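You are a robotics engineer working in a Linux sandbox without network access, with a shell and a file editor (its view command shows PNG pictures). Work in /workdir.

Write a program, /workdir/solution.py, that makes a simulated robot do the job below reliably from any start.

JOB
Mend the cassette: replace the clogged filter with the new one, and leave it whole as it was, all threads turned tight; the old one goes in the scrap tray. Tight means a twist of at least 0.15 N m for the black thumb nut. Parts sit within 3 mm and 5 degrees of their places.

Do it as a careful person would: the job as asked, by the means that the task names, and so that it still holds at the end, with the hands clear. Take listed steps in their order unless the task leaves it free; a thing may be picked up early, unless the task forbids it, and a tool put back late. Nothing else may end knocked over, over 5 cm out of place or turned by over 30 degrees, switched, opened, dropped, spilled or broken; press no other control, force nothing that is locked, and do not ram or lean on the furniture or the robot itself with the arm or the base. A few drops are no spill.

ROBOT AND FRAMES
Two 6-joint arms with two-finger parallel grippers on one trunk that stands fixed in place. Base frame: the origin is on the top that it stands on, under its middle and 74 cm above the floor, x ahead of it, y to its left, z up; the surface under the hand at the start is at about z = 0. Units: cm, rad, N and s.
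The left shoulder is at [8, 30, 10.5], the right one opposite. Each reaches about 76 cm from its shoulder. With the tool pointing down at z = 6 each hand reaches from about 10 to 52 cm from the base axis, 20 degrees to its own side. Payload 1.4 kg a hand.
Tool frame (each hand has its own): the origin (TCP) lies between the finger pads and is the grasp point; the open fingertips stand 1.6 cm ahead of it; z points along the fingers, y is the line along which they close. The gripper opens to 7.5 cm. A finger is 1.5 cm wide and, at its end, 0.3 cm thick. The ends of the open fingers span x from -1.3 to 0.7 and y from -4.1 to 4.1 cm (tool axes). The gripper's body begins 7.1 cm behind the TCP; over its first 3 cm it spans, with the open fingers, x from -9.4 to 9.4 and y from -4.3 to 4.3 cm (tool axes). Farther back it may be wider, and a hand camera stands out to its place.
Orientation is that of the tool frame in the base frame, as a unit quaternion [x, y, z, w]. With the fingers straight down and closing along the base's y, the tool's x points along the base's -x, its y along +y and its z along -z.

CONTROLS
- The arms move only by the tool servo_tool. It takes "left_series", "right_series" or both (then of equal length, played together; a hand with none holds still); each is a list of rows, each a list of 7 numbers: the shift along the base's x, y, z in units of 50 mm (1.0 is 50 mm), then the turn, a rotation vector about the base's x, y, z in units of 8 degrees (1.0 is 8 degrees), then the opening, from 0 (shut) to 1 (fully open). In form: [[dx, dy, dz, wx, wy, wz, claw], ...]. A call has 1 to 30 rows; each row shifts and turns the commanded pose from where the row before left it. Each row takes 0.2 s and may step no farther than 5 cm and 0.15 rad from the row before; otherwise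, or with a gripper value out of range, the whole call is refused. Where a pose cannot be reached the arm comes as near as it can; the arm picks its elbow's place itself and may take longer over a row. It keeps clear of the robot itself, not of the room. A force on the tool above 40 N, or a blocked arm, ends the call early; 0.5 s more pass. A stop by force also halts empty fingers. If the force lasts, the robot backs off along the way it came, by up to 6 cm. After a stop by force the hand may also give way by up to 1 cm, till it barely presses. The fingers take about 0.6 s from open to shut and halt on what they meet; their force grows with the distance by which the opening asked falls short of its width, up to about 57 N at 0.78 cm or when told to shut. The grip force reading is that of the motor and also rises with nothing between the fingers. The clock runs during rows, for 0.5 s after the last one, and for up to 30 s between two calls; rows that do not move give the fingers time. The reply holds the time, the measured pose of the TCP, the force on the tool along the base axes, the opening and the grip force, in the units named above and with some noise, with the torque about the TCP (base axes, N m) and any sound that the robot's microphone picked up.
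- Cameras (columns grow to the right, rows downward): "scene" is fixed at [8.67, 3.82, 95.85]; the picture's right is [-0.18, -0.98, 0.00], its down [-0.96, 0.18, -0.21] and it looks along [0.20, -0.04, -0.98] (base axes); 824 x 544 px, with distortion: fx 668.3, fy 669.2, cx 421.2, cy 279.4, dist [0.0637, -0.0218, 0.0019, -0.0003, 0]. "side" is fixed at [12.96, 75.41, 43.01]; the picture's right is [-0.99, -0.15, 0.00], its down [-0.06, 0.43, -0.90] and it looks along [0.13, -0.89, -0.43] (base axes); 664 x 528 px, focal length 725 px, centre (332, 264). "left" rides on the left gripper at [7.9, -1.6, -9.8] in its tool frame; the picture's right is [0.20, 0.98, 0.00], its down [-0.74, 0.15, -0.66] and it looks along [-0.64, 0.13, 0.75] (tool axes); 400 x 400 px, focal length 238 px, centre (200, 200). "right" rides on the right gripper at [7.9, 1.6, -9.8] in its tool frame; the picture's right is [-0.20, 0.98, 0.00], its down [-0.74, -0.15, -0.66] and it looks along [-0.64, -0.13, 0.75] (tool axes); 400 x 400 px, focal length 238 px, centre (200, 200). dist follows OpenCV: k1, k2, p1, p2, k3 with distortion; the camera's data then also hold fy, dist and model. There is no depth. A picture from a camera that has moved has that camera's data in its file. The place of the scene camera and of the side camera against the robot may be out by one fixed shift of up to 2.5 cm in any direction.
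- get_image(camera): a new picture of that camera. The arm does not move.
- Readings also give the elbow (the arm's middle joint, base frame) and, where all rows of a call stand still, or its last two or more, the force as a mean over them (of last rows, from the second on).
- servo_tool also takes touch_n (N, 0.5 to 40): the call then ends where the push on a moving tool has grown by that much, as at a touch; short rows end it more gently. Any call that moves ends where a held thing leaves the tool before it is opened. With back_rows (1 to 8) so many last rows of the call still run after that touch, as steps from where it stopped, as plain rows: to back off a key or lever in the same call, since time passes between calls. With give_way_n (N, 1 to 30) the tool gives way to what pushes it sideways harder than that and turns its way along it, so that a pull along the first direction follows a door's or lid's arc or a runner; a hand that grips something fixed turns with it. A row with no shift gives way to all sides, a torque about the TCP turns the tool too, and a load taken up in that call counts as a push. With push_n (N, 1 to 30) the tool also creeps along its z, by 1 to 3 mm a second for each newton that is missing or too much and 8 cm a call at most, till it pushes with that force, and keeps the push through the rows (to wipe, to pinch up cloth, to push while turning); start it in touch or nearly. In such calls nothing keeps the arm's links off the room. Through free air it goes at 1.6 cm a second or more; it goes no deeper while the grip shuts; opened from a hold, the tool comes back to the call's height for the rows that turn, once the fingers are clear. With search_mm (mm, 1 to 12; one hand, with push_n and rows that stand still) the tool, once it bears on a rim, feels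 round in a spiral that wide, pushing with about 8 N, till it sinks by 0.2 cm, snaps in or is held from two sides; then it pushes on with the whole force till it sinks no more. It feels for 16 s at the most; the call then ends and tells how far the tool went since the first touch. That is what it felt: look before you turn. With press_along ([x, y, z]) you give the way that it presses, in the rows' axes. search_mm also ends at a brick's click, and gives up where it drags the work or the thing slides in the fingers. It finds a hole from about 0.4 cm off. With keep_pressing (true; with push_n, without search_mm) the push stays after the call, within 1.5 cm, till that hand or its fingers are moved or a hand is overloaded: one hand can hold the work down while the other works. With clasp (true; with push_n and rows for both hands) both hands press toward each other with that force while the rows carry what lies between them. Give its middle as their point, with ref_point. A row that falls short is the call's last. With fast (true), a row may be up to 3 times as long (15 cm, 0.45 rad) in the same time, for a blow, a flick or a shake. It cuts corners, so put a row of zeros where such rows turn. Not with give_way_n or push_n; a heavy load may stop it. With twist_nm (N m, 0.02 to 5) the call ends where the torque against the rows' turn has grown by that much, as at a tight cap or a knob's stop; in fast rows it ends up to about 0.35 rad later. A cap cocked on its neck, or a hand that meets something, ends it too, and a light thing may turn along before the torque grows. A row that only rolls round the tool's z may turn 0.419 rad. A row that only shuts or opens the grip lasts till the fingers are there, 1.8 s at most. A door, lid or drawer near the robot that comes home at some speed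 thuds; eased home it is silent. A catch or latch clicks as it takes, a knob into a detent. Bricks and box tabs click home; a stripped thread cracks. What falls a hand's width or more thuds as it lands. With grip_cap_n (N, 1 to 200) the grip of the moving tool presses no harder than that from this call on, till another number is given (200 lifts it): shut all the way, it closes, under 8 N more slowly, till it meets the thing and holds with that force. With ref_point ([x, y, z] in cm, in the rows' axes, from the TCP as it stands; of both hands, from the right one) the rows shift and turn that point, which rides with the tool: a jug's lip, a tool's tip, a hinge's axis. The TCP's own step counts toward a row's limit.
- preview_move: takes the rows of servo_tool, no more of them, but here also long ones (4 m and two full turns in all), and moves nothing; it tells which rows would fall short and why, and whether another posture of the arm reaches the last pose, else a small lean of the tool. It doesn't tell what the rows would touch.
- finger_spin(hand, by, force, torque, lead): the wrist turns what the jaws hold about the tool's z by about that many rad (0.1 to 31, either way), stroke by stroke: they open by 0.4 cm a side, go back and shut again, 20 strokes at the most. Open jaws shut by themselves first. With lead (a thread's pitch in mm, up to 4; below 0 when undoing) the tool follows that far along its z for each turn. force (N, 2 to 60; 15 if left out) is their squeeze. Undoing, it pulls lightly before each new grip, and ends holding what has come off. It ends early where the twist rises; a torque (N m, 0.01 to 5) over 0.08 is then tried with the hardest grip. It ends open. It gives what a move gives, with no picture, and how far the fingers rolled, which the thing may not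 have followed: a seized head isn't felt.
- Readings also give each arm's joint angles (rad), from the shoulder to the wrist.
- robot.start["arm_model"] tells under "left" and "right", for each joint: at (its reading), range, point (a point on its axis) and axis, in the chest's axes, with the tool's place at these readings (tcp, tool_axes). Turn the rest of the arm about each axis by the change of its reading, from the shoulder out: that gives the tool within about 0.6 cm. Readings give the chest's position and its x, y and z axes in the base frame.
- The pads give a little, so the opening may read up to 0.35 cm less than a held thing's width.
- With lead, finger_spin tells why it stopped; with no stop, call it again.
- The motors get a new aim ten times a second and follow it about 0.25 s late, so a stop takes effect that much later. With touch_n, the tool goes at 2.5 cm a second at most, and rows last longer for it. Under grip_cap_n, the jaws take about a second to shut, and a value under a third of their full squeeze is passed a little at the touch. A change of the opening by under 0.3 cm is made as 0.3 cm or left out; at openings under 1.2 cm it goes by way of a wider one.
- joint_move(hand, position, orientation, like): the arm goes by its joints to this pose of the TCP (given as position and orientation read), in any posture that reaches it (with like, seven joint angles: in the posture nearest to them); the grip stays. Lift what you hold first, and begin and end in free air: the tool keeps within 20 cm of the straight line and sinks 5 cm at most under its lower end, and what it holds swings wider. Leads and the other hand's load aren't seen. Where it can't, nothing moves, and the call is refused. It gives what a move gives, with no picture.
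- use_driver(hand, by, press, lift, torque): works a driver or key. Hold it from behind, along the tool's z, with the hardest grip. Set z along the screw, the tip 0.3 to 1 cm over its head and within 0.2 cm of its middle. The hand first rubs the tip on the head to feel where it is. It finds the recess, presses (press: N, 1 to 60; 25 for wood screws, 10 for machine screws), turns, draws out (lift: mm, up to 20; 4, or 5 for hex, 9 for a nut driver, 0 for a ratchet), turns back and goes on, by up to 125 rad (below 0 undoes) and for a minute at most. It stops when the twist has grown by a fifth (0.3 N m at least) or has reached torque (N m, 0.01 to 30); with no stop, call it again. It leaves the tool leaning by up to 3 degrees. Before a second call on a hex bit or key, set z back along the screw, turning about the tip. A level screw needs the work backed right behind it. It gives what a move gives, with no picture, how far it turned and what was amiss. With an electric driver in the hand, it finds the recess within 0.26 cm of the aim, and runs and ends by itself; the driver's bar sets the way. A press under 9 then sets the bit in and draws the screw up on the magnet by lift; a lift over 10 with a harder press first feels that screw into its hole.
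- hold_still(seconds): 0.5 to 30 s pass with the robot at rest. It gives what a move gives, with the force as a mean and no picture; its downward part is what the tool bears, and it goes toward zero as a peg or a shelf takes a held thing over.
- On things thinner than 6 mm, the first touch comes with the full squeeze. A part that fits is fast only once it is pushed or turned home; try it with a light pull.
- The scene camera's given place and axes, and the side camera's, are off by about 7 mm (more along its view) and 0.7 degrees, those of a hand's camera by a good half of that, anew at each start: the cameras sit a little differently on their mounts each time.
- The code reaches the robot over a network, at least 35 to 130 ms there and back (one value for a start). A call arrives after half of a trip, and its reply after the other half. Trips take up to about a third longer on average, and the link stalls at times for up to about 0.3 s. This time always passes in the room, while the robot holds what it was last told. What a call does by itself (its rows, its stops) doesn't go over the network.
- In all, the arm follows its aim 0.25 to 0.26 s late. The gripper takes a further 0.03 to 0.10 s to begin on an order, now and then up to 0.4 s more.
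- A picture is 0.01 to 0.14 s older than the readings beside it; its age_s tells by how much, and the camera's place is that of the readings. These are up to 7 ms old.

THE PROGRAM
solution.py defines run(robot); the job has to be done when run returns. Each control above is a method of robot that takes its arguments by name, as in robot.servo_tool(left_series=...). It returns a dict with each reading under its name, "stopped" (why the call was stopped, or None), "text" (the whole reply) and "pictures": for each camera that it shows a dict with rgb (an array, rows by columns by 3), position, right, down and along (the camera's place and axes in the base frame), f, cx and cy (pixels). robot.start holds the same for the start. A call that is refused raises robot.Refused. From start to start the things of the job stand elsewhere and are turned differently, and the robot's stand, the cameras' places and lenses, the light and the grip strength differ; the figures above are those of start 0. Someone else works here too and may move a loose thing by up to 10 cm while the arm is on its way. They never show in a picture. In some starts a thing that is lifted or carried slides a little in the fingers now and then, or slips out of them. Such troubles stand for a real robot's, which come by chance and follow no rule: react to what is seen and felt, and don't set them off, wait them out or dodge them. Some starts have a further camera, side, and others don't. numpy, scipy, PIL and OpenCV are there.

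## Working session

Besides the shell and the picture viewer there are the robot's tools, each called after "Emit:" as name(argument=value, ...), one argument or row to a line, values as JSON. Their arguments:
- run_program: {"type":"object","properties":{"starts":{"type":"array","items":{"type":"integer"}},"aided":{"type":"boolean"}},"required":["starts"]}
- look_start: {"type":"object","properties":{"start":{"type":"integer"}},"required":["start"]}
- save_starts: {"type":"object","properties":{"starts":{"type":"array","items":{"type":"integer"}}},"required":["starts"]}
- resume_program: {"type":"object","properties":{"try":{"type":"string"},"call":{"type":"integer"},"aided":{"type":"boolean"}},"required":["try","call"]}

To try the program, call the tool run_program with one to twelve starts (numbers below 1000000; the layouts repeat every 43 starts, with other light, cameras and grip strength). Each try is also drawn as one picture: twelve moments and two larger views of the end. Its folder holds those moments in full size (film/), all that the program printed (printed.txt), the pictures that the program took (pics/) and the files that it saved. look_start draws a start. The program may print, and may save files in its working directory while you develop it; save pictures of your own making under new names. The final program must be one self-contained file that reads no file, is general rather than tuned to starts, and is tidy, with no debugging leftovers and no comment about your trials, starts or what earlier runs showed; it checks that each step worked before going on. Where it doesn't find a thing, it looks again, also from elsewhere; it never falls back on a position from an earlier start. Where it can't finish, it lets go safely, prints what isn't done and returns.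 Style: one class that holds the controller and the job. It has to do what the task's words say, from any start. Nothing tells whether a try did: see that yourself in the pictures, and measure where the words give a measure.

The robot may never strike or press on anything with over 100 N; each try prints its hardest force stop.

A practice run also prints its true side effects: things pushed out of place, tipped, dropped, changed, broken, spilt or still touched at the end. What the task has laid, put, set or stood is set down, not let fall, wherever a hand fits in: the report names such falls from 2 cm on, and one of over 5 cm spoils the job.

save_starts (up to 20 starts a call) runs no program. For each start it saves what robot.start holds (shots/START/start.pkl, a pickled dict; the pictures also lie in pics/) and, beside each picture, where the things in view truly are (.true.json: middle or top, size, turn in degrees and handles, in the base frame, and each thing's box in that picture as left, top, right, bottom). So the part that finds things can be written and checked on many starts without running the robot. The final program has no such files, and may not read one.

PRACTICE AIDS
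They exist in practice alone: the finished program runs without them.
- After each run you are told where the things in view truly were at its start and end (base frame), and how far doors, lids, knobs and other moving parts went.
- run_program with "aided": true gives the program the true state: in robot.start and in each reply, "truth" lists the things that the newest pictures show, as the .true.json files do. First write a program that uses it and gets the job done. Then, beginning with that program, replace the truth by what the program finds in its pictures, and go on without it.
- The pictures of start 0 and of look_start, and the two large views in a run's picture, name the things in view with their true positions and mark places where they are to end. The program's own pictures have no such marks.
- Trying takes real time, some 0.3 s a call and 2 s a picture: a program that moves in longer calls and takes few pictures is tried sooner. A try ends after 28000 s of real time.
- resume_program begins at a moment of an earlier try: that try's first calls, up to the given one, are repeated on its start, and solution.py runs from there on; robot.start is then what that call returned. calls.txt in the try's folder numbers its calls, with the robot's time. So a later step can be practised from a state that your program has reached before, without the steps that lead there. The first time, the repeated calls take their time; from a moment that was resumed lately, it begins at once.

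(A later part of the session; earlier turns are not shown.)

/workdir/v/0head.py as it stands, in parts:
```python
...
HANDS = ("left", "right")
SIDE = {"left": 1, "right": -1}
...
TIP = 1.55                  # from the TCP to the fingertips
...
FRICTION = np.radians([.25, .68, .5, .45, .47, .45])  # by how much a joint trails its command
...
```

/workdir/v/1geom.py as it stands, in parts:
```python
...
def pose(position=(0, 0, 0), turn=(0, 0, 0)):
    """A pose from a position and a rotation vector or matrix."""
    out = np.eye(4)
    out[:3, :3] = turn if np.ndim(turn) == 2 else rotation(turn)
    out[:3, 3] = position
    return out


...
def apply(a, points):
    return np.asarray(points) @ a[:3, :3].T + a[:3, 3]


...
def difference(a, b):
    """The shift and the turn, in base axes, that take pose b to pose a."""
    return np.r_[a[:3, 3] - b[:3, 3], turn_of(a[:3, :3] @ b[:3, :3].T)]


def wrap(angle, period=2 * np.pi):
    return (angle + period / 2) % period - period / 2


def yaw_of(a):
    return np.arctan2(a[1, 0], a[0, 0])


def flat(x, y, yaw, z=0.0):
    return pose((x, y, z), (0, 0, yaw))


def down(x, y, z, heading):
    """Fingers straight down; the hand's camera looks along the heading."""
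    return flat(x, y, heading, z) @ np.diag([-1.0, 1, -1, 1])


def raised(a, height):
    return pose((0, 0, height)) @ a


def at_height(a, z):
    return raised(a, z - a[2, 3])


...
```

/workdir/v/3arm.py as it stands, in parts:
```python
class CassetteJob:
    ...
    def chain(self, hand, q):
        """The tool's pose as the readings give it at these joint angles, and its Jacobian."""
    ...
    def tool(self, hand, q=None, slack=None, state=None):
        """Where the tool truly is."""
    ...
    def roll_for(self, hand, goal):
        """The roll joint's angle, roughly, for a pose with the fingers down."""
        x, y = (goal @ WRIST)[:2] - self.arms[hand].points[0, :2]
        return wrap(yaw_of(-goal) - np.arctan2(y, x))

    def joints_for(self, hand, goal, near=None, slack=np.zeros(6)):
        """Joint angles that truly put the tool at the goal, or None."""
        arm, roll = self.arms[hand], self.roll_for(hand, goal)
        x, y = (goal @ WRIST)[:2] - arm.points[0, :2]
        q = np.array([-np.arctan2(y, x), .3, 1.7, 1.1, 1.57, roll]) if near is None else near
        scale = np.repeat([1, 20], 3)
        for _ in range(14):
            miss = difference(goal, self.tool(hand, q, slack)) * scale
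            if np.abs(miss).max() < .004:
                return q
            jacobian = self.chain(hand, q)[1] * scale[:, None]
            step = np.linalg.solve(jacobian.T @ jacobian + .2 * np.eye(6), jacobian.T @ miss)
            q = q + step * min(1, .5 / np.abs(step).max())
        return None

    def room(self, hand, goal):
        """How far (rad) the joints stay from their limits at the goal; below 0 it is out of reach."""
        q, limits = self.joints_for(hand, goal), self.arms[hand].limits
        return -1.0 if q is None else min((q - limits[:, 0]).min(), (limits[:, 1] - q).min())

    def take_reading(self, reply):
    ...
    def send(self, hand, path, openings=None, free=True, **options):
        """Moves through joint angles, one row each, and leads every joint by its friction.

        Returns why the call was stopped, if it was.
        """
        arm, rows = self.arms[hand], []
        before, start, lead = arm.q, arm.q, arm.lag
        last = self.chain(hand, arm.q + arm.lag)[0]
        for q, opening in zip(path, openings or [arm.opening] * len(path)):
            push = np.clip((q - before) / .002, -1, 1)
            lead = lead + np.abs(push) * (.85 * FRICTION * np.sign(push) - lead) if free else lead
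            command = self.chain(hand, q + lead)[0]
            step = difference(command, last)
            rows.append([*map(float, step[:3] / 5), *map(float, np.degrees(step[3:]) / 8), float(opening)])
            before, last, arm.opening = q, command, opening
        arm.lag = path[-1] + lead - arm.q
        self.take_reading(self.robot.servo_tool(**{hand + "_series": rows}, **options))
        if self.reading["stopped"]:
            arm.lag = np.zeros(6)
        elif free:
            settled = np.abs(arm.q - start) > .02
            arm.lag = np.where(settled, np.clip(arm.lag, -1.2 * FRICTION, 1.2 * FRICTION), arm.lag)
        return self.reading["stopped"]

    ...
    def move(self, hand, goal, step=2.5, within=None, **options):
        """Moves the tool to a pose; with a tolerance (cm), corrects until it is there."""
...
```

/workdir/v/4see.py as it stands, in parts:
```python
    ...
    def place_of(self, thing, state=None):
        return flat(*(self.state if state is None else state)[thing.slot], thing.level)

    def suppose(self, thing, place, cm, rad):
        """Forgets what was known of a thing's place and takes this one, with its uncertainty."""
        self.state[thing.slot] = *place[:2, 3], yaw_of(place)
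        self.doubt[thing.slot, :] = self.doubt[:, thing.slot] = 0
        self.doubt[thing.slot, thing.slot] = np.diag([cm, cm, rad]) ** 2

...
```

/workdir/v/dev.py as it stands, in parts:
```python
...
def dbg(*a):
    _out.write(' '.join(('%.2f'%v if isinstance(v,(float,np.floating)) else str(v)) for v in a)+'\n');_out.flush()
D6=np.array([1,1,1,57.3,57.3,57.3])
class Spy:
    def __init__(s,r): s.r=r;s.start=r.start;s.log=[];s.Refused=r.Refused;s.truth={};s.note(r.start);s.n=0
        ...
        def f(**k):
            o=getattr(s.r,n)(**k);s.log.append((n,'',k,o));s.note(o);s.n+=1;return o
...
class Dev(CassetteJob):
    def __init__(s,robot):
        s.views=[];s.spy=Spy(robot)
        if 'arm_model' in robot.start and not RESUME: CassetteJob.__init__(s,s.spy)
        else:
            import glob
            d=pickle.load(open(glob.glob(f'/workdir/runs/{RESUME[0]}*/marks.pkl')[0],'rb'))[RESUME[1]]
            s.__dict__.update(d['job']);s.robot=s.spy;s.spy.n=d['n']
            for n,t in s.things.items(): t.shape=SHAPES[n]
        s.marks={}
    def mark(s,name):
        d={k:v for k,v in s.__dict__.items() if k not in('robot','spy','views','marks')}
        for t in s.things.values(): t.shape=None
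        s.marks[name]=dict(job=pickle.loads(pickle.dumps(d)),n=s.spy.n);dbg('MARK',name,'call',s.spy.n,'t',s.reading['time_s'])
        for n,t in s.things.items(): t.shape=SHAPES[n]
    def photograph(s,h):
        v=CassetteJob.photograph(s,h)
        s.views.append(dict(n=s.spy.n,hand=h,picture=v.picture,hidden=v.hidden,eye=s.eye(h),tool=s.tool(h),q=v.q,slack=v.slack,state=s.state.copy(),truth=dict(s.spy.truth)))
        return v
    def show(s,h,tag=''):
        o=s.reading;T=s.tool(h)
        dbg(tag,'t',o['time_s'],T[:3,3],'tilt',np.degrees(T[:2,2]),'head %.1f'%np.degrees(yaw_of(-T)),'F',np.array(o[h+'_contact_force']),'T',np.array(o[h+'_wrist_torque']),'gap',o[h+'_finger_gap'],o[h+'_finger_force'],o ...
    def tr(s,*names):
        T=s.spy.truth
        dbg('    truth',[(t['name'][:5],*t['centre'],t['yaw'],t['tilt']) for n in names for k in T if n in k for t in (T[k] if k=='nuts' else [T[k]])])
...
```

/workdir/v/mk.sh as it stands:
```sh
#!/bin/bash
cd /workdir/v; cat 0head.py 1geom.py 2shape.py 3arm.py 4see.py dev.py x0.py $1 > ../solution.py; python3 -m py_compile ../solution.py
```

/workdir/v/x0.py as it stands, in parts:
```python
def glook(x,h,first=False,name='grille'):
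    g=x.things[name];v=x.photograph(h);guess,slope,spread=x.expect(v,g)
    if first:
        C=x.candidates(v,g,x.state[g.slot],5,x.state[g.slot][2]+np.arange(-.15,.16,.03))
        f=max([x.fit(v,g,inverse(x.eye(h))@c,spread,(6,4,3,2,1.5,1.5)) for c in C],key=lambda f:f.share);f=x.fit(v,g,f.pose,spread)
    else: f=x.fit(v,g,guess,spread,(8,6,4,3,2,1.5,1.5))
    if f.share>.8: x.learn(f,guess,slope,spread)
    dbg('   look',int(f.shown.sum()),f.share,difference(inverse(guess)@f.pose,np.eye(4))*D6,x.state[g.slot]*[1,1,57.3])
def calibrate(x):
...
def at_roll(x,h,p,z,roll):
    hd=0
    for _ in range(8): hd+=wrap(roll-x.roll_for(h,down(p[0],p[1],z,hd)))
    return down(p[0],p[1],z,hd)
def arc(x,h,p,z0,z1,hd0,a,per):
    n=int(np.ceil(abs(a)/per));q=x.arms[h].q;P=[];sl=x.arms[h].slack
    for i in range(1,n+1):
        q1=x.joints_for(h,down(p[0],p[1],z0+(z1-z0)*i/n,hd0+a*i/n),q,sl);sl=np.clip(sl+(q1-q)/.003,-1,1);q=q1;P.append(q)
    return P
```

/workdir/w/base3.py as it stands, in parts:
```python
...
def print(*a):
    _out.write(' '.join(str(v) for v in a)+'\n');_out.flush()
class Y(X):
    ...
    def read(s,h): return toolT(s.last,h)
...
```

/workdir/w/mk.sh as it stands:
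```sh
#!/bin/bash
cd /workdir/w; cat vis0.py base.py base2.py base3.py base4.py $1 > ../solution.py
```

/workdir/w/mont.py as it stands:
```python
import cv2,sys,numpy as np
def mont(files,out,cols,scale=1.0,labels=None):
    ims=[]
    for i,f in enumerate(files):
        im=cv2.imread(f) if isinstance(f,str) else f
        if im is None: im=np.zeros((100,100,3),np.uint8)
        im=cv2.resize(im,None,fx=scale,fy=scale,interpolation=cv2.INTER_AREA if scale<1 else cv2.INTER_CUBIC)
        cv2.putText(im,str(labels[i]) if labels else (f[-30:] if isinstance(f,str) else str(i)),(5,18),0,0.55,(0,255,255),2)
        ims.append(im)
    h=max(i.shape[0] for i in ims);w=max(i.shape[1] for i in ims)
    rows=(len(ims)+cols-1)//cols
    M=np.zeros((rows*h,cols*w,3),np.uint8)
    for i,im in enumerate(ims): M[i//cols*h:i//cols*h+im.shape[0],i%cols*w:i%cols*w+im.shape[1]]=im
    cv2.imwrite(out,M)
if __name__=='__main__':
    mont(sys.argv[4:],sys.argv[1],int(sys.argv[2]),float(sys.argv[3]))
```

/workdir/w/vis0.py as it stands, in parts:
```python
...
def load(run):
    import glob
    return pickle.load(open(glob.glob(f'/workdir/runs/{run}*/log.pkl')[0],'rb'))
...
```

```bash
cd /workdir; cat runs/016*/dbg.txt
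```

```text
   look 222 0.98 [0.39 0.42 0.19 1.97 0.1  0.01] [  27.     -0.06 -111.86]
   look 255 0.98 [ 0.04 -0.07  0.03  0.06 -0.1  -0.05] [  27.     -0.04 -112.19]
   look 245 0.98 [-0.04 -0.    0.02  0.12  0.07 -0.01] [  27.01   -0.05 -112.23]
   look 249 1.00 [ 0.06  0.04  0.01 -0.13 -0.04  0.02] [  27.01   -0.09 -112.36]
   look 250 1.00 [-0.66 -0.45  0.17 -1.49  1.36  2.3 ] [  27.17   -0.05 -112.07]
   look 251 0.98 [0.01 0.14 0.03 0.1  0.11 0.05] [  27.04    0.01 -112.51]
MARK cal call 18 t 51.60
 t 60.40 [30.63  9.2   9.05] tilt [-0.67 -0.2 ] head 36.0 F [ 2.7 -2.2  1.5] T [ 0.01  0.01 -0.05] gap 4.50 0.10 
   look 118 0.96 [-0.07 -0.05 -0.01  0.    0.12  0.  ] [  26.98    0.04 -112.36]
[30.78  9.29  3.5 ]
 t 62.20 [30.55  9.2   6.26] tilt [-0.75 -0.26] head 36.3 F [ 0.4 -0.2  3.3] T [0.01 0.1  0.01] gap 4.50 0.10 
 t 66.20 [30.7   9.11  6.15] tilt [-0.27 -0.56] head 36.1 F [ 1.1 -0.2 -0.8] T [-0.04 -0.01 -0.01] gap 4.50 0.10 
   look 112 0.94 [ 0.    0.01 -0.   -0.    0.05  0.02] [  26.98    0.04 -112.35]
grip t 68.00 [30.7   9.11  6.15] tilt [-0.27 -0.59] head 36.1 F [ 1.7 -2.  -1. ] T [ 0.03  0.06 -0.01] gap 2.42 36.10 
   look 112 0.97 [ 0.04  0.05 -0.01 -0.01  0.02 -0.09] [  26.99    0.03 -112.42]
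MARK grip call 33 t 68.00
press t 69.10 [30.67  9.16  6.15] tilt [-0.28 -0.59] head 36.1 F [ 1.8 -0.2  1.3] T [ 0.02  0.01 -0.04] gap 2.42 35.90 
press t 69.90 [30.68  9.16  6.13] tilt [-0.27 -0.59] head 36.1 F [ 2.4 -0.9  1.9] T [ 0.11  0.07 -0.01] gap 2.42 36.10 
press t 70.70 [30.66  9.17  6.11] tilt [-0.29 -0.58] head 36.1 F [ 3.7 -2.2  6.2] T [0.22 0.12 0.01] gap 2.42 35.90 
press t 71.50 [30.69  9.15  6.08] tilt [-0.26 -0.6 ] head 36.1 F [ 4.4 -3.5  7.9] T [0.32 0.11 0.05] gap 2.42 36.10 
undo t 72.50 [30.64  9.12  6.03] tilt [ 0.43 -0.72] head 41.6 F [ 3.6 -2.3  6.3] T [ 0.16 -0.06  0.01] gap 2.35 32.90 
   look 108 0.97 [-0.02 -0.   -0.09 -0.09  0.01 -0.04] [  26.99    0.04 -112.47]
undo t 73.70 [30.71  9.13  6.04] tilt [ 0.03 -0.55] head 46.2 F [ 5.4 -4.   7.7] T [ 0.11  0.2  -0.19] gap 2.35 31.30 
   look 106 0.97 [-0.05  0.04 -0.08  0.02 -0.    0.01] [  27.02    0.06 -112.45]
undo t 74.90 [30.72  9.12  6.06] tilt [-0.37 -0.33] head 51.6 F [ 2.1 -2.3  5.9] T [ 0.05 -0.14 -0.14] gap 2.35 32.00 
   look 104 0.97 [-0.01 -0.   -0.06 -0.01 -0.03  0.01] [  27.02    0.07 -112.45]
undo t 76.00 [30.73  9.11  6.08] tilt [-0.23 -0.37] head 58.0 F [ 2.8 -3.6  7.2] T [ 0.22  0.19 -0.09] gap 2.35 31.10 
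   look 107 0.96 [-0.   -0.01 -0.03 -0.02  0.02  0.03] [  27.02    0.07 -112.42]
undo t 77.10 [30.74  9.13  6.09] tilt [ 0.   -0.53] head 63.9 F [ 3.2 -3.4  6.9] T [ 0.23  0.24 -0.11] gap 2.35 31.50 
   look 106 0.97 [-0.03 -0.   -0.02 -0.01  0.04  0.06] [  27.03    0.1  -112.36]
    truth [('black', 31.2, 9.3, 5.0, -92.0, 0), ('black', 23.6, -9.2, 5.0, -112.0, 0), ('casse', 27.4, 0.0, 2.8, -112.0, 0)]
tight 0.2 t 81.50 [31.07  9.53  6.06] tilt [ 0.25 -0.24] head 26.5 F [-4.   2.4  1.7] T [-0.13  0.14  0.19] gap 2.35 31.70 
   look 116 0.97 [-0.48 -0.47 -0.05 -0.07  0.06 -4.4 ] [  26.83    0.62 -116.66]
    truth [('black', 31.7, 9.6, 5.0, -130.0, 0), ('black', 22.7, -8.3, 5.0, -117.0, 0), ('casse', 27.2, 0.6, 2.8, -117.0, 0)]
tight 0.2 t 85.50 [31.11  9.31  6.08] tilt [0.68 0.05] head -12.9 F [-5.4  5.4  1.3] T [-0.33  0.    0.2 ] gap 2.35 31.50 
   look 131 0.08 [ 0.09 -0.16 -0.   -0.    0.01 -2.09] [  26.83    0.62 -116.66]
    truth [('black', 31.8, 9.3, 5.0, -169.0, 0), ('black', 14.3, -0.4, 5.0, -151.0, 0), ('casse', 23.0, 4.5, 2.8, -151.0, 0)]
tight 0.3 t 88.30 [31.15  9.15  6.1 ] tilt [0.67 0.64] head -53.5 F [-0.1  1.1  4.2] T [-0.25  0.23  0.28] gap 2.35 30.80 
   look 168 0.03 [-0.14  0.04  0.   -0.   -0.   -0.19] [  26.83    0.62 -116.66]
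    truth [('black', 31.7, 9.1, 5.0, 150.0, 1), ('black', 12.1, 12.7, 5.0, 170.0, 1), ('casse', 21.9, 10.9, 2.8, 170.0, 1)]
tight 0.5 t 91.00 [31.06  9.38  6.1 ] tilt [0.75 1.47] head -93.8 F [ 4.8 -3.7  3.7] T [-0.09  0.1   0.18] gap 2.35 31.00 
   look 53 0.11 [-0.08  0.18  0.   -0.01 -0.    0.97] [  26.83    0.62 -116.66]
    truth [('black', 31.6, 9.2, 5.0, 110.0, 0), ('black', 18.8, 24.7, 5.0, 129.0, 0), ('casse', 25.2, 16.9, 2.8, 129.0, 0)]
tight 0.8 t 93.80 [30.87  9.61  6.02] tilt [0.8  1.32] head -133.8 F [ 3.6 -2.1  3.9] T [-0.15  0.04  0.21] gap 2.35 31.30 
   look 54 0.06 [-0.05 -0.07 -0.01 -0.   -0.    1.23] [  26.83    0.62 -116.66]
    truth [('black', 31.2, 9.6, 5.0, 70.0, 0), ('black', 31.3, 29.6, 5.0, 90.0, 0), ('casse', 31.3, 19.6, 2.8, 90.0, 0)]
```

```bash
cd /workdir/v; python3 - <<'E'
s=open('3arm.py').read()
s=s.replace("""            lead = lead + np.abs(push) * (.85 * FRICTION * np.sign(push) - lead) if free else lead
""","""            if free:
                lead = lead + push * np.maximum(.85 * FRICTION - lead * np.sign(push), 0)
""")
open('3arm.py','w').write(s)
E
cat > x2.py <<'E'
RESUME=('016','grip')
def spin(x,h,a,per,**k):
    n=int(np.ceil(abs(a)/per));T=x.tool(h);C=x.chain(h,x.arms[h].q)[0]
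    z=C[:3,:3]@T[2,:3]
    rows=[[0,0,0]+[float(v) for v in z*np.degrees(a)/n/8]+[0]]*n
    x.take_reading(x.robot.servo_tool(**{h+'_series':rows},**k))
def exp(x):
    g=x.things['grille'];h='left'
    p=apply(x.place_of(g),(-10,0,0))
    def lk(): x.suppose(g,x.place_of(g),.2,.05);glook(x,h);x.tr('nut','frame')
    x.take_reading(x.robot.servo_tool(left_series=[[0]*7]*5,grip_cap_n=200,push_n=22));x.show(h,'push');lk()
    spin(x,h,.5,.1,push_n=22);x.show(h,'undo');lk()
    for tw in (.1,.2,.2,.3,.4,.6):
        spin(x,h,-.45,.05,push_n=22,twist_nm=tw);x.show(h,f'tight {tw}');lk()
        x.take_reading(x.robot.hold_still(seconds=1));x.show(h,'   still')
        if abs(wrap(x.state[g.slot][2]+np.radians(112)))>.15: break
E
./mk.sh x2.py
```

```text
(no output)
```

Emit:
resume_program(
  try="016_start0",
  call=33,
  aided=true,
)

```text
start 0: the program ran to its end; ended at 105 s after 22 calls; force stops 0; side effects: fc grille is still touched; fc nut0 is still touched; picture: runs/017_start0/film.png
truly, at the start (base frame, cm): cassette frame middle [27.4, 0.0, 2.8], turned -112.0 degrees; carbon pad middle [27.4, 0.0, 0.7], turned -112.0 degrees; new filter middle [32.1, 24.4, 0.8], turned -151.0 degrees; dust screen middle [27.4, 0.0, 3.1], turned -112.0 degrees; grille middle [27.4, 0.0, 3.9], turned -112.0 degrees; black thumb nut middle [31.2, 9.3, 5.0], turned -112.0 degrees; black thumb nut middle [23.5, -9.2, 5.0], turned -112.0 degrees; clogged filter middle [27.4, 0.0, 1.9], turned -112.0 degrees; scrap tray top [33.5, -22.3, 0.4], turned -94.0 degrees; scrap tray middle [33.5, -22.3, 1.4], turned -94.0 degrees; battery lid middle [33.7, 44.2, 1.7], turned -90.0 degrees; parts board middle [27.9, 49.2, 0.8], turned -90.0 degrees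; circuit board middle [30.9, 54.3, 2.1], turned -92.0 degrees; filter cassette leaflet middle [60.8, 6.0, 13.3], turned -92.0 degrees; key mat middle [21.1, 54.4, 1.2], turned -90.0 degrees; remote control leaflet middle [53.3, 66.0, 13.3], turned -90.0 degrees
truly, at the end (base frame, cm): cassette frame middle [22.1, 4.9, 2.8], turned -153.0 degrees; carbon pad middle [22.1, 4.9, 0.7], turned -153.0 degrees; new filter middle [32.1, 24.4, 0.8], turned -151.0 degrees; dust screen middle [22.1, 4.9, 3.1], turned -153.0 degrees; grille middle [22.1, 4.9, 3.9], turned -153.0 degrees; black thumb nut middle [31.0, 9.5, 5.0], turned 116.0 degrees; black thumb nut middle [13.2, 0.4, 5.0], turned -153.0 degrees; clogged filter middle [22.1, 4.9, 1.9], turned -153.0 degrees; scrap tray top [33.5, -22.3, 0.4], turned -94.0 degrees; scrap tray middle [33.5, -22.3, 1.4], turned -94.0 degrees; filter cassette leaflet middle [60.8, 6.0, 13.3], turned -92.0 degrees; black battery middle [26.9, 42.0, 1.5], turned -90.0 degrees; battery lid middle [33.7, 44.2, 1.7], turned -90.0 degrees; infrared window middle [20.3, 44.2, 1.4], turned -87.0 degrees; black battery middle [26.9, 46.4, 1.5], turned -90.0 degrees; parts board middle [27.9, 49.2, 0.8], turned -90.0 degrees
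```

```bash
cd /workdir; cat runs/017*/dbg.txt
```

```text
push t 69.70 [30.63  9.15  5.98] tilt [ 0.04 -0.94] head 36.2 F [ 4.4 -2.1 14.8] T [0.47 0.17 0.03] gap 2.40 55.50 
   look 112 0.97 [ 0.02 -0.06 -0.18 -0.15 -0.01 -0.24] [  26.95    0.03 -112.66]
    truth [('black', 31.2, 9.2, 5.0, -113.0, 0), ('black', 23.5, -9.2, 5.0, -113.0, 0), ('casse', 27.4, 0.0, 2.8, -113.0, 0)]
undo t 71.50 [30.65  8.99  5.84] tilt [ 1.09 -2.65] head 64.0 F [ 1.7  2.1 21.3] T [ 0.64  0.43 -0.13] gap 2.33 51.20 
   look 108 0.97 [ 0.09 -0.01 -0.19 -0.05 -0.06  0.07] [  26.93   -0.03 -112.57]
    truth [('black', 31.2, 9.2, 5.0, -93.0, 0), ('black', 23.5, -9.2, 5.0, -113.0, 0), ('casse', 27.4, 0.0, 2.8, -113.0, 0)]
tight 0.1 t 76.90 [30.57  9.    5.7 ] tilt [ 0.71 -3.87] head 40.8 F [-3.7  5.2 24.7] T [0.59 0.48 0.08] gap 2.35 52.20 
   look 111 0.96 [ 0.07 -0.08 -0.29 -0.36 -0.09 -0.48] [  26.9    -0.09 -112.96]
    truth [('black', 31.2, 9.2, 5.0, -116.0, 0), ('black', 23.5, -9.3, 5.0, -113.0, 0), ('casse', 27.4, 0.0, 2.8, -113.0, 0)]
   still t 78.60 [30.63  8.98  5.82] tilt [ 0.89 -4.09] head 40.8 F [-2.7  4.8 23.7] T [0.62 0.47 0.08] gap 2.35 53.00 
tight 0.2 t 82.30 [30.78  9.14  5.89] tilt [ 0.3  -4.26] head 15.9 F [ 0.7  1.2 26.8] T [0.67 0.29 0.14] gap 2.35 53.30 
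   look 131 0.98 [-0.14  0.22 -0.09  0.1   0.06  0.2 ] [  27.11   -0.06 -112.76]
    truth [('black', 31.2, 9.1, 5.0, -142.0, 0), ('black', 23.5, -9.3, 5.0, -113.0, 0), ('casse', 27.4, -0.1, 2.8, -113.0, 0)]
   still t 84.10 [30.73  9.12  5.89] tilt [ 0.23 -4.25] head 15.9 F [ 0.7  2.9 26.3] T [0.59 0.35 0.12] gap 2.35 52.50 
tight 0.2 t 88.20 [30.64  9.17  5.84] tilt [ 0.02 -3.82] head -9.4 F [-3.   3.1 23.2] T [0.72 0.29 0.23] gap 2.35 52.60 
   look 135 0.99 [ 0.08 -0.24 -0.09  0.12 -0.04 -1.15] [  26.91   -0.05 -113.85]
    truth [('black', 31.2, 9.1, 5.0, -167.0, 0), ('black', 23.1, -9.2, 5.0, -114.0, 0), ('casse', 27.1, 0.0, 2.8, -114.0, 0)]
   still t 89.90 [30.68  9.16  5.87] tilt [ 0.02 -3.83] head -9.4 F [-1.9  2.2 23.9] T [0.64 0.15 0.19] gap 2.35 52.40 
tight 0.3 t 94.00 [30.17  9.07  5.86] tilt [-0.83 -3.17] head -34.1 F [-3.6  0.3 24.4] T [ 0.59 -0.01  0.35] gap 2.35 52.40 
   look 147 0.08 [ 0.2  -0.02 -0.01 -0.04 -0.02  1.49] [  26.91   -0.05 -113.85]
    truth [('black', 30.6, 8.8, 5.0, 168.0, 0), ('black', 17.4, -6.2, 5.0, -131.0, 0), ('casse', 24.0, 1.3, 2.8, -131.0, 0)]
   still t 95.70 [30.19  9.09  5.86] tilt [-0.83 -3.17] head -34.5 F [-3.2  0.8 23.9] T [ 0.52 -0.11  0.28] gap 2.35 51.50 
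tight 0.4 t 99.30 [30.36  9.52  5.84] tilt [-0.96 -1.52] head -60.1 F [-3.8  1.2 23.4] T [ 0.03 -0.11  0.31] gap 2.33 51.00 
   look 187 0.03 [-0.03 -0.05 -0.   -0.   -0.    0.24] [  26.91   -0.05 -113.85]
    truth [('black', 30.8, 9.3, 5.0, 143.0, 0), ('black', 13.9, -1.4, 5.0, -148.0, 0), ('casse', 22.3, 3.9, 2.8, -148.0, 0)]
   still t 101.10 [30.39  9.53  5.84] tilt [-0.96 -1.53] head -60.4 F [-4.1  1.3 24. ] T [0.07 0.   0.32] gap 2.33 51.20 
tight 0.6 t 103.50 [30.63  9.82  5.77] tilt [-0.34  0.05] head -86.7 F [-3.2 -2.  24. ] T [-0.06  0.08  0.27] gap 2.33 51.30 
   look 66 0.05 [-0.01  0.15  0.    0.   -0.    1.66] [  26.91   -0.05 -113.85]
    truth [('black', 31.0, 9.5, 5.0, 116.0, 0), ('black', 13.2, 0.4, 5.0, -153.0, 0), ('casse', 22.1, 4.9, 2.8, -153.0, 0)]
   still t 105.20 [30.64  9.82  5.77] tilt [-0.34  0.06] head -87.0 F [-2.8 -0.4 24.7] T [-0.13  0.17  0.19] gap 2.33 51.70 
```

```bash
cd /workdir/v; cat > x3.py <<'E'
RESUME=('016','grip')
def servo(x,h,T,n=4):
    for i in range(n):
        x.move(h,T);e=difference(T,x.tool(h))*D6;dbg('     servo',e,np.degrees(x.arms[h].lag))
def exp(x):
    g=x.things['grille'];h='left';o='right'
    p=apply(x.place_of(g),(-10,0,0));b=apply(x.place_of(g),(10,0,0))
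    hd=yaw_of(x.place_of(g))+np.pi/2
    x.arms[o].opening=.6
    x.move(o,down(*b[:2],9,hd));servo(x,o,down(*b[:2],9,hd));glook(x,o);b=apply(x.place_of(g),(10,0,0))
    x.move(o,down(*b[:2],6.15,hd),step=.7);servo(x,o,down(*b[:2],6.15,hd));glook(x,o)
    x.send(o,[x.arms[o].q]*2,[0,0],grip_cap_n=25);x.show(o,'hold');x.mark('held')
    x.send(h,[x.arms[h].q]*2,[0,0],grip_cap_n=200)
    hd=yaw_of(-x.tool(h))
    for i in range(17):
        x.send(h,arc(x,h,p,6.15,6.15,hd,-.17,.057));hd-=.17;x.show(h,'step')
        if i%2: x.photograph(h);x.tr('nut')
E
./mk.sh x3.py
```

```text
(no output)
```

Emit:
resume_program(
  try="016_start0",
  call=33,
  aided=true,
)

```text
start 0: the program ran to its end; ended at 102 s after 34 calls; force stops 0; side effects: fc nut0 is still touched; fc nut1 is still touched; picture: runs/018_start0/film.png
truly, at the start (base frame, cm): cassette frame middle [27.4, 0.0, 2.8], turned -112.0 degrees; carbon pad middle [27.4, 0.0, 0.7], turned -112.0 degrees; new filter middle [32.1, 24.4, 0.8], turned -151.0 degrees; dust screen middle [27.4, 0.0, 3.1], turned -112.0 degrees; grille middle [27.4, 0.0, 3.9], turned -112.0 degrees; black thumb nut middle [31.2, 9.3, 5.0], turned -112.0 degrees; black thumb nut middle [23.5, -9.2, 5.0], turned -112.0 degrees; clogged filter middle [27.4, 0.0, 1.9], turned -112.0 degrees; scrap tray top [33.5, -22.3, 0.4], turned -94.0 degrees; scrap tray middle [33.5, -22.3, 1.4], turned -94.0 degrees; battery lid middle [33.7, 44.2, 1.7], turned -90.0 degrees; parts board middle [27.9, 49.2, 0.8], turned -90.0 degrees; circuit board middle [30.9, 54.3, 2.1], turned -92.0 degrees; filter cassette leaflet middle [60.8, 6.0, 13.3], turned -92.0 degrees; key mat middle [21.1, 54.4, 1.2], turned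 -90.0 degrees; remote control leaflet middle [53.3, 66.0, 13.3], turned -90.0 degrees
truly, at the end (base frame, cm): cassette frame middle [27.3, -0.1, 2.9], turned -118.0 degrees; carbon pad middle [27.3, -0.1, 0.8], turned -118.0 degrees; new filter middle [32.1, 24.4, 0.8], turned -151.0 degrees; dust screen middle [27.3, -0.1, 3.2], turned -118.0 degrees; grille middle [27.3, -0.1, 4.0], turned -118.0 degrees; black thumb nut middle [32.0, 8.7, 5.1], turned 175.0 degrees; black thumb nut middle [22.5, -8.9, 5.1], turned -113.0 degrees; clogged filter middle [27.3, -0.1, 2.0], turned -118.0 degrees; scrap tray middle [33.5, -22.3, 1.4], turned -94.0 degrees; filter cassette leaflet middle [60.8, 6.0, 13.3], turned -92.0 degrees; black battery middle [26.9, 42.0, 1.5], turned -90.0 degrees; battery lid middle [33.7, 44.2, 1.7], turned -90.0 degrees; infrared window middle [20.3, 44.2, 1.4], turned -87.0 degrees; black battery middle [26.9, 46.4, 1.5], turned -90.0 degrees; parts board middle [27.9, 49.2, 0.8], turned -90.0 degrees
```

```bash
cd /workdir; cat runs/018*/dbg.txt
```

```text
     servo [ 0.02 -0.07 -0.01  0.21 -0.19 -0.2 ] [-0.37  0.39 -0.06 -0.86  0.2  -0.31]
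     servo [-0.1  -0.08 -0.03  0.03 -0.09  0.07] [-0.34 -0.96  0.78 -1.02  0.03  0.07]
     servo [-0.17 -0.14 -0.02 -0.34  0.42 -0.04] [ 0.1  -0.94  0.85 -0.56  0.22 -0.01]
     servo [ 0.06  0.06  0.1   0.07 -0.13 -0.01] [ 0.01 -0.52  0.59  0.48  0.15  0.33]
   look 172 0.98 [-0.04 -0.05  0.   -0.13  0.04 -0.05] [  26.98    0.04 -112.52]
     servo [ 0.08 -0.03  0.17  0.24 -0.21 -0.31] [-0.45 -0.96  0.57 -0.48 -0.19 -0.21]
     servo [-0.    0.01  0.02  0.05  0.01  0.11] [-0.46 -0.97  0.24  0.31 -0.3   0.21]
     servo [ 0.01  0.01 -0.12 -0.12  0.2  -0.08] [ 0.02 -0.66 -0.02  0.29 -0.38 -0.32]
     servo [ 0.01 -0.01 -0.01 -0.04  0.05  0.01] [-0.31  0.65 -0.16 -0.02 -0.37  0.  ]
   look 143 0.97 [-0.07 -0.    0.03  0.02  0.11 -0.05] [  26.97    0.04 -112.59]
hold t 84.10 [23.05 -9.2   6.1 ] tilt [-0.24  0.1 ] head -22.4 F [-1.1 -0.6  1.3] T [-0.03 -0.01  0.07] gap 2.50 21.70 
MARK held call 46 t 84.10
step t 86.40 [30.77  9.21  6.15] tilt [-0.28 -0.51] head 27.5 F [-4.7  2.4 -0.9] T [0.2  0.08 0.26] gap 2.40 56.00 
step t 87.60 [30.99  9.14  6.14] tilt [-0.14 -0.2 ] head 16.7 F [-4.1  4.   0.2] T [-0.06  0.08  0.24] gap 2.40 56.40 
    truth [('black', 31.6, 9.1, 5.0, -132.0, 0), ('black', 23.5, -9.2, 5.0, -113.0, 0)]
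step t 88.90 [31.22  9.01  6.15] tilt [ 0.49 -0.31] head 8.0 F [-1.7  2.   0.8] T [0.07 0.24 0.37] gap 2.40 56.00 
step t 90.10 [31.21  9.03  6.17] tilt [ 0.69 -0.54] head -2.3 F [-2.1  2.8  0.1] T [-0.05  0.18  0.44] gap 2.40 55.70 
    truth [('black', 31.9, 9.0, 5.0, -151.0, 0), ('black', 23.4, -9.1, 5.0, -113.0, 0)]
step t 91.50 [31.41  8.81  6.22] tilt [ 1.06 -0.82] head -12.1 F [-0.9  1.9 -0.1] T [-0.13  0.14  0.58] gap 2.40 56.40 
step t 92.70 [31.43  8.75  6.3 ] tilt [ 1.3  -0.98] head -21.6 F [0.6 1.  0.1] T [-0.17  0.1   0.69] gap 2.40 55.70 
    truth [('black', 32.2, 8.6, 5.1, -170.0, 1), ('black', 23.0, -9.1, 5.1, -113.0, 1)]
step t 94.20 [31.41  8.74  6.25] tilt [ 0.97 -0.84] head -32.8 F [-5.7  4.7 -0.4] T [-0.12 -0.16  0.66] gap 2.48 57.10 
step t 95.40 [31.08  9.    6.29] tilt [ 0.39 -0.17] head -44.2 F [ 5.1 -1.5  0.1] T [-0.26 -0.03  0.35] gap 2.45 57.10 
    truth [('black', 31.7, 8.8, 5.1, -173.0, 1), ('black', 22.7, -9.0, 5.1, -113.0, 1)]
step t 96.70 [31.09  8.9   6.17] tilt [ 0.51 -0.77] head -55.1 F [ 4.6 -2.7 -0.1] T [-0.05 -0.1   0.06] gap 2.35 52.80 
step t 98.10 [30.9   9.02  6.18] tilt [ 0.21 -0.3 ] head -59.8 F [4.5 0.7 0.8] T [-0.34  0.21  0.39] gap 2.30 50.20 
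    truth [('black', 31.3, 9.1, 5.0, -171.0, 0), ('black', 22.9, -9.0, 5.1, -113.0, 0)]
step t 99.40 [31.3   8.69  6.2 ] tilt [ 1.7  -1.47] head -69.5 F [ 3.1 -0.4  1.8] T [-0.04  0.26  0.8 ] gap 2.33 51.90 
step t 100.60 [31.37  8.53  6.26] tilt [ 1.81 -1.89] head -80.9 F [ 7.2 -5.8  3.4] T [-0.05  0.12  0.85] gap 2.38 54.80 
    truth [('black', 31.9, 8.7, 5.1, 175.0, 2), ('black', 22.5, -8.9, 5.1, -113.0, 2)]
step t 101.50 [31.39  8.49  6.22] tilt [ 1.74 -1.75] head -82.7 F [ 3.7 -2.9  2.7] T [-0.15  0.    0.81] gap 2.40 55.30  left hand out of reach, approached as far as the arm can: row 1 (row 1: the arm would meet the other arm; short by 0.6 cm and 0.035 rad)
Traceback (most recent call last):
  File "solution.py", line 516, in run
    try: exp(x)
         ~~~^^^
  File "solution.py", line 561, in exp
    x.send(h,arc(x,h,p,6.15,6.15,hd,-.17,.057));hd-=.17;x.show(h,'step')
    ~~~~~~^^^^^^^^^^^^^^^^^^^^^^^^^^^^^^^^^^^^^
  File "solution.py", line 328, in send
    self.take_reading(self.robot.servo_tool(**{hand + "_series": rows}, **options))
                      ~~~~~~~~~~~~~~~~~~~~~^^^^^^^^^^^^^^^^^^^^^^^^^^^^^^^^^^^^^^^
  File "solution.py", line 484, in f
    o=getattr(s.r,n)(**k);s.log.append((n,'',k,o));s.note(o);s.n+=1;return o
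Refused: row 1 steps farther than a row can; nothing moved
```

```bash
cd /workdir/v; cat > x4.py <<'E'
RESUME=('018','held')
import re
def rowsof(x,h,Ts):
    C=x.chain(h,x.arms[h].q)[0];R=[]
    for T in Ts:
        q=x.joints_for(h,T)
        if q is None or (q<x.arms[h].limits[:,0]).any() or (q>x.arms[h].limits[:,1]).any(): return None
        N=x.chain(h,q)[0];d=difference(N,C);C=N;R.append([*map(float,d[:3]/5),*map(float,np.degrees(d[3:])/8),0.0])
    return R
def exp(x):
    first=True
    for yaw,c in ((-112,(27,0)),(-45,(25,0)),(-150,(24,0)),(-15,(22,0))):
      W=flat(*c,np.radians(yaw));A=apply(W,(-10,0,0));B=apply(W,(10,0,0))
      for h,o,p,b in (('left','right',A,B),('right','left',B,A)):
        out=np.arctan2(*(b-p)[1::-1]);dbg('yaw',yaw,'turner',h,'roll towards holder %.0f'%np.degrees(x.roll_for(h,down(*p[:2],6,out))))
        for rel in (-120,-90,-60,-30,0,30,60,90,120):
            H=down(*b[:2],6.15,out+np.radians(rel))
            if x.room(o,H)<0: continue
            s=''
            for roll in np.arange(-1.9,1.91,.475):
                T=at_roll(x,h,p,6.15,roll);ra=rowsof(x,h,[T]);rb=rowsof(x,o,[H])
                if ra is None: s+='  ?  ';continue
                try: r=x.robot.preview_move(**{h+'_series':ra,o+'_series':rb})
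                except x.robot.Refused as e: s+='  R  ';continue
                if first or ('meet' in r['text'] and first is False): dbg({k:v for k,v in r.items()});first=False if first else None
                m=re.search(r'short by ([\d.]+) cm',r['text'])
                s+=(' %4s'%(m.group(1) if m else 'x') if 'meet' in r['text'] else '  .  ')
            dbg('   holder %4d'%rel,s)
E
./mk.sh x4.py
```

```text
(no output)
```

Emit:
resume_program(
  try="018_start0",
  call=46,
)

```text
start 0: the program ran to its end; ended at 114 s after 279 calls; force stops 0; side effects: fc nut0 is still touched; fc nut1 is still touched; picture: runs/019_start0/film.png
truly, at the start (base frame, cm): cassette frame middle [27.4, 0.0, 2.8], turned -112.0 degrees; carbon pad middle [27.4, 0.0, 0.7], turned -112.0 degrees; new filter middle [32.1, 24.4, 0.8], turned -151.0 degrees; dust screen middle [27.4, 0.0, 3.1], turned -112.0 degrees; grille middle [27.4, 0.0, 3.9], turned -112.0 degrees; black thumb nut middle [31.2, 9.3, 5.0], turned -112.0 degrees; black thumb nut middle [23.5, -9.2, 5.0], turned -112.0 degrees; clogged filter middle [27.4, 0.0, 1.9], turned -112.0 degrees; scrap tray top [33.5, -22.3, 0.4], turned -94.0 degrees; scrap tray middle [33.5, -22.3, 1.4], turned -94.0 degrees; battery lid middle [33.7, 44.2, 1.7], turned -90.0 degrees; parts board middle [27.9, 49.2, 0.8], turned -90.0 degrees; circuit board middle [30.9, 54.3, 2.1], turned -92.0 degrees; filter cassette leaflet middle [60.8, 6.0, 13.3], turned -92.0 degrees; key mat middle [21.1, 54.4, 1.2], turned -90.0 degrees; remote control leaflet middle [53.3, 66.0, 13.3], turned -90.0 degrees
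truly, at the end (base frame, cm): cassette frame middle [27.4, 0.1, 2.8], turned -113.0 degrees; carbon pad middle [27.4, 0.1, 0.7], turned -113.0 degrees; new filter middle [32.1, 24.4, 0.8], turned -151.0 degrees; dust screen middle [27.4, 0.1, 3.1], turned -113.0 degrees; grille middle [27.4, 0.1, 3.9], turned -113.0 degrees; black thumb nut middle [31.2, 9.3, 5.0], turned -113.0 degrees; black thumb nut middle [23.5, -9.2, 5.0], turned -113.0 degrees; clogged filter middle [27.4, 0.1, 1.9], turned -113.0 degrees; scrap tray middle [33.5, -22.3, 1.4], turned -94.0 degrees; filter cassette leaflet middle [60.8, 6.0, 13.3], turned -92.0 degrees; black battery middle [26.9, 42.0, 1.5], turned -90.0 degrees; battery lid middle [33.7, 44.2, 1.7], turned -90.0 degrees; black battery middle [26.9, 46.4, 1.5], turned -90.0 degrees; parts board middle [27.9, 49.2, 0.8], turned -90.0 degrees
```

```bash
cd /workdir; cut -c1-900 runs/019*/dbg.txt
```

```text
yaw -112 turner left roll towards holder -65
{'stopped': None, 'text': 'left hand would fall short: row 1 (row 1: joint 6 at its end (1 is at the shoulder); short by 0.3 cm and 2.094 rad; another posture of the arm reaches the last pose)', 'left hand would fall short': 'row 1 (row 1: joint 6 at its end (1 is at the shoulder); short by 0.3 cm and 2.094 rad; another posture of the arm reaches the last pose)', 'pictures': {}}
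   holder   60   .    .    .    .    .    .    .    .    .  
{'stopped': None, 'text': 'left hand would fall short: row 1 (row 1: the arm would meet the other arm; short by 0.1 cm and 0.454 rad; no clear posture reaches the last pose from here; it does with the tool turned by [0.035, -0.262, 0.0] rad about the base axes)', 'left hand would fall short': 'row 1 (row 1: the arm would meet the other arm; short by 0.1 cm and 0.454 rad; no clear posture reaches the last pose from here; it does with the tool turned by [0.035, -0.262, 0.0] rad about the base axes)', 'pictures': {}}
   holder   90   .    0.1  .    .    .    .    .    .    .  
   holder  120   .    0.0  0.1  .    .    .    .    .    .  
yaw -112 turner right roll towards holder 15
   holder -120   .    .    .    .    .    .    ?    ?    ?  
   holder  -90   .    .    .    .    .    .    ?    ?    ?  
   holder  -60   .    .    .    .    .    .    ?    ?    ?  
   holder  -30   .    .    .    .    .    .    ?    ?    ?  
   holder    0   .    .    .    .    .    0.0  ?    ?    ?  
yaw -45 turner left roll towards holder 15
   holder  -30   .    .    .    .    .    .    .    .    .  
   holder    0   .    .    .    .    .    .    .    .    .  
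   holder   30   .    .    .    .    .    .    .    .    .  
   holder   60   .    .    .    .    .    .    .    .    .  
   holder   90   .    .    9.3  .    .    .    .    .    .  
   holder  120   .    .    9.5  9.0  8.6  5.0  .    .    .  
yaw -45 turner right roll towards holder 86
   holder -120   .    .    .    .    .    .    ?    ?    ?  
   holder  -90   .    .    .    .    .    .    ?    ?    ?  
   holder   60   .    .    .    .    .    .    ?    ?    ?  
   holder   90   .    .    .    .    9.4  9.5  ?    ?    ?  
   holder  120   .    .    .    .    9.0  9.1  ?    ?    ?  
yaw -150 turner left roll towards holder -100
   holder   90   .    .    .    .    .    .    .    .    .  
   holder  120   .    .    .    .    .    .    .    .    .  
yaw -150 turner right roll towards holder -34
   holder -120   .    .    .    .    .    ?    ?    ?    ?  
   holder  -90   .    .    .    .    .    ?    ?    ?    ?  
   holder  -60   .    .    .    .    .    ?    ?    ?    ?  
   holder  -30   .    .    .    .    .    ?    ?    ?    ?  
   holder    0   .    .    .    .    .    ?    ?    ?    ?  
   holder   30   .    .    .    .    2.9  ?    ?    ?    ?  
yaw -15 turner left roll towards holder 55
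   holder  -60   .    .   11.1  9.9  .    .    .    .    .  
   holder  -30   .    .   14.9 11.0  .    .    .    .    .  
   holder    0   .    .   15.2 14.6 10.6  .    .    .    .  
   holder   30   .    .   15.5 15.2 15.0 11.2  .    .    .  
   holder   60   .    .   15.8 15.5 15.3  .   11.2  .    .  
   holder   90  14.1 15.0 15.8 15.7 15.6 15.3 14.2 10.8  5.1
yaw -15 turner right roll towards holder 112
   holder -120   .    .    .    .    .    5.0  ?    ?    ?  
   holder    0   .    .    .    .    .   14.1  ?    ?    ?  
   holder   30   .    .    .    .    .   15.1  ?    ?    ?  
   holder   60  11.1 14.8 15.2 15.6 15.4 15.9  ?    ?    ?  
   holder   90   9.9 11.0 14.9 15.1 15.1 15.7  ?    ?    ?  
   holder  120   .    .   10.9 14.4 15.4 14.9  ?    ?    ?  
```

```bash
cd /workdir/v; cat > lib.py <<'E'
import pickle,time,sys,glob,os
sys.path.insert(0,'/workdir/w')
from mont import mont
exec(''.join(open('/workdir/v/'+f).read() for f in sorted(os.listdir('/workdir/v')) if f[0].isdigit() and f.endswith('.py')))
np.set_printoptions(precision=2,suppress=True,linewidth=200)
class Fake:
    class Refused(Exception): pass
def job(s):
    r=Fake();r.start=pickle.load(open(f'/workdir/shots/{s}/start.pkl','rb'));return CassetteJob(r)
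def views(run): return pickle.load(open(glob.glob(f'/workdir/runs/{run}*/views.pkl')[0],'rb'))
E
python3 - <<'E'
exec(open('lib.py').read());exec(open('x0.py').read())
J=job(0)
for h in HANDS:
    print(J.arms[h].limits.T,J.arms[h].axes,J.arms[h].points)
    for roll in (-1.9,-1,0,1,1.9):
        T=at_roll(J,h,(23,9*SIDE[h]),6,roll);print(h,roll,J.roll_for(h,T),J.joints_for(h,T))
t=time.time()
for i in range(50): J.joints_for(h,T)
print((time.time()-t)/50)
E
```

```text
[[-2.58 -1.54  0.03 -1.54  0.03 -2.06]
 [ 3.02  2.06  3.05  1.54  3.11  2.06]] [[ 0.    0.   -1.  ]
 [ 0.01  1.    0.  ]
 [ 0.01  1.    0.  ]
 [ 0.01  1.    0.  ]
 [ 1.   -0.01 -0.01]
 [ 0.01  0.01  1.  ]] [[ 6.01 30.    6.42]
 [ 8.01 29.98 10.51]
 [19.15 29.88 34.45]
 [44.35 29.67 35.56]
 [48.24 29.63 28.14]
 [44.26 29.62 24.64]]
left -1.9 -1.9000000002944653 [ 1.04 -0.04  2.12  1.06  1.56 -1.91]
left -1 -0.999999993481095 [ 1.02  0.11  1.97  1.07  1.56 -1.01]
left 0 1.0390430560391906e-07 [ 0.88  0.2   1.87  1.09  1.56 -0.01]
left 1 0.9999999994798854 [0.75 0.11 1.97 1.07 1.56 0.99]
left 1.9 1.9000000000716941 [ 0.73 -0.03  2.12  1.06  1.56  1.89]
[[-2.58 -1.54  0.03 -1.54  0.03 -2.06]
 [ 3.02  2.06  3.05  1.54  3.11  2.06]] [[ 0.    0.    1.  ]
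 [-0.01  1.    0.  ]
 [-0.01  1.    0.  ]
 [-0.01  1.    0.  ]
 [-1.   -0.01  0.02]
 [-0.02  0.01 -1.  ]] [[  6.01 -30.     6.42]
 [  8.01 -29.98  10.51]
 [ 19.6  -29.88  34.23]
 [ 44.76 -29.67  35.98]
 [ 48.54 -29.64  28.49]
 [ 44.51 -29.63  25.05]]
right -1.9 -1.900000000071694 [ 0.73 -0.03  2.12  1.06  1.56  1.89]
right -1 -0.9999999994798854 [0.75 0.11 1.97 1.07 1.56 0.99]
right 0 -1.0390430560391906e-07 [ 0.88  0.2   1.87  1.09  1.56 -0.01]
right 1 0.9999999934810946 [1.02 0.11 1.97 1.07 1.56 5.28]
right 1.9 1.9000000002944653 [ 1.04 -0.04  2.12  1.06  1.56  4.37]
0.003931941986083984
```

```bash
cd /workdir/v; python3 - <<'E'
s=open('3arm.py').read()
s=s.replace("q = np.array([-np.arctan2(y, x), .3, 1.7, 1.1, 1.57, roll]) if near is None else near","q = np.array([-np.arctan2(y, x) * SIDE[hand], .3, 1.7, 1.1, 1.57, roll * SIDE[hand]]) if near is None else near")
open('3arm.py','w').write(s)
s=open('dev.py').read()
s=s.replace("        else:\n            import glob","        elif isinstance(RESUME,int):\n            now=s.spy.start;s.spy.start=pickle.load(open(f'/workdir/shots/{RESUME}/start.pkl','rb'));CassetteJob.__init__(s,s.spy);s.take_reading(now)\n            for a in s.arms.values(): a.lag*=0\n        else:\n            import glob").replace("not RESUME:","RESUME is None:")
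open('dev.py','w').write(s)
E
cat > x5.py <<'E'
RESUME=0
def exp(x):
    x.photograph('right');calibrate(x);x.mark('cal');g=x.things['grille'];h='right';W=at_height(x.place_of(g),0)
    def best(W,z,a=0,back=0):
        return max([at_height(W@down(0,0,0,a+k),z)@pose((back,0,0)) for k in (0,np.pi)],key=lambda T:x.room(h,T))
    def pics(W,tag):
        for z,a,back in [(14,np.pi/2,4),(11,0,-2),(9,.8,1)]:
            T=best(W,z,a,back)
            if x.room(h,T)>.02: x.move(h,T);x.photograph(h);x.views[-1]['tag']=tag
    def pick(W,z,cap=15):
        x.arms[h].opening=1;x.move(h,best(W,9));x.move(h,best(W,z+2),within=.1);x.photograph(h);x.move(h,best(W,z),within=.08,step=.5);x.show(h,'pre')
        x.send(h,[x.arms[h].q]*3,[0]*3,grip_cap_n=cap);x.show(h,'grip');x.photograph(h)
        T=x.tool(h)
        for dz in (1,2,3): x.move(h,raised(T,dz),step=.3)
        x.move(h,at_height(T,8.5));x.photograph(h);x.tr('grille','screen','clog','new f','frame')
    def put(W,z):
        x.move(h,best(W,8.5));x.move(h,best(W,z+.7),within=.1);x.photograph(h);x.move(h,best(W,z-.15),step=.3);x.show(h,'put')
        x.send(h,[x.arms[h].q]*3,[.95]*3);x.move(h,at_height(x.tool(h),9));x.photograph(h);x.tr('grille','screen','clog','new f','frame')
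    Pk=flat(15.5,-8,np.radians(-88))
    pick(W,3.65+TIP);put(Pk,.15+TIP);pics(Pk,'grille parked');pics(W,'screen on');x.mark('grille off')
    pick(W,2.85+TIP);put(Pk,.95+TIP);pics(Pk,'screen parked');pics(W,'old in');x.mark('screen off')
    pick(W,1.5+TIP,10);Tr=flat(33.4,-22.7,np.radians(-92));x.move(h,best(Tr,8.5));pics(Tr,'tray held');put(Tr,.8+TIP);pics(Tr,'tray full');pics(W,'empty');x.mark('old out')
    x.move(h,down(20,-34,13,0));h='left';pics(W,'empty');N=flat(31.8,24.4,np.radians(-151));pics(N,'new')
E
./mk.sh x5.py
```

```text
(no output)
```

Emit:
resume_program(
  try="011_start0",
  call=218,
  aided=true,
)

```text
start 0: the program ran to its end; ended at 580 s after 160 calls; force stops 0; side effects: none; picture: runs/020_start0/film.png
truly, at the start (base frame, cm): cassette frame middle [27.4, 0.0, 2.8], turned -112.0 degrees; carbon pad middle [27.4, 0.0, 0.7], turned -112.0 degrees; new filter middle [32.1, 24.4, 0.8], turned -151.0 degrees; dust screen middle [27.4, 0.0, 3.1], turned -112.0 degrees; grille middle [27.4, 0.0, 3.9], turned -112.0 degrees; black thumb nut middle [31.2, 9.3, 5.0], turned -112.0 degrees; black thumb nut middle [23.5, -9.2, 5.0], turned -112.0 degrees; clogged filter middle [27.4, 0.0, 1.9], turned -112.0 degrees; scrap tray top [33.5, -22.3, 0.4], turned -94.0 degrees; scrap tray middle [33.5, -22.3, 1.4], turned -94.0 degrees; battery lid middle [33.7, 44.2, 1.7], turned -90.0 degrees; parts board middle [27.9, 49.2, 0.8], turned -90.0 degrees; circuit board middle [30.9, 54.3, 2.1], turned -92.0 degrees; filter cassette leaflet middle [60.8, 6.0, 13.3], turned -92.0 degrees; key mat middle [21.1, 54.4, 1.2], turned -90.0 degrees; remote control leaflet middle [53.3, 66.0, 13.3], turned -90.0 degrees
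truly, at the end (base frame, cm): cassette frame middle [25.6, -3.5, 2.8], turned -88.0 degrees; carbon pad middle [25.6, -3.6, 0.7], turned -88.0 degrees; new filter middle [32.1, 24.4, 0.8], turned -151.0 degrees; dust screen middle [16.4, -8.1, 1.2], turned -89.0 degrees; grille middle [16.7, -8.0, 0.4], turned -88.0 degrees; black thumb nut middle [22.1, 15.8, 0.7], turned 139.0 degrees; black thumb nut middle [20.1, -24.3, 0.7], turned 121.0 degrees; clogged filter middle [34.0, -22.6, 2.6], turned -92.0 degrees; scrap tray top [34.9, -18.8, 0.4], turned -22.0 degrees; black battery middle [26.9, 42.0, 1.5], turned -90.0 degrees; battery lid middle [33.7, 44.2, 1.7], turned -90.0 degrees; scrap tray middle [34.9, -18.8, 1.4], turned -22.0 degrees; black battery middle [26.9, 46.4, 1.5], turned -90.0 degrees; parts board middle [27.9, 49.2, 0.8], turned -90.0 degrees; circuit board middle [30.9, 54.3, 2.1], turned -92.0 degrees; filter cassette leaflet middle [60.8, 6.0, 13.3], turned -92.0 degrees
```

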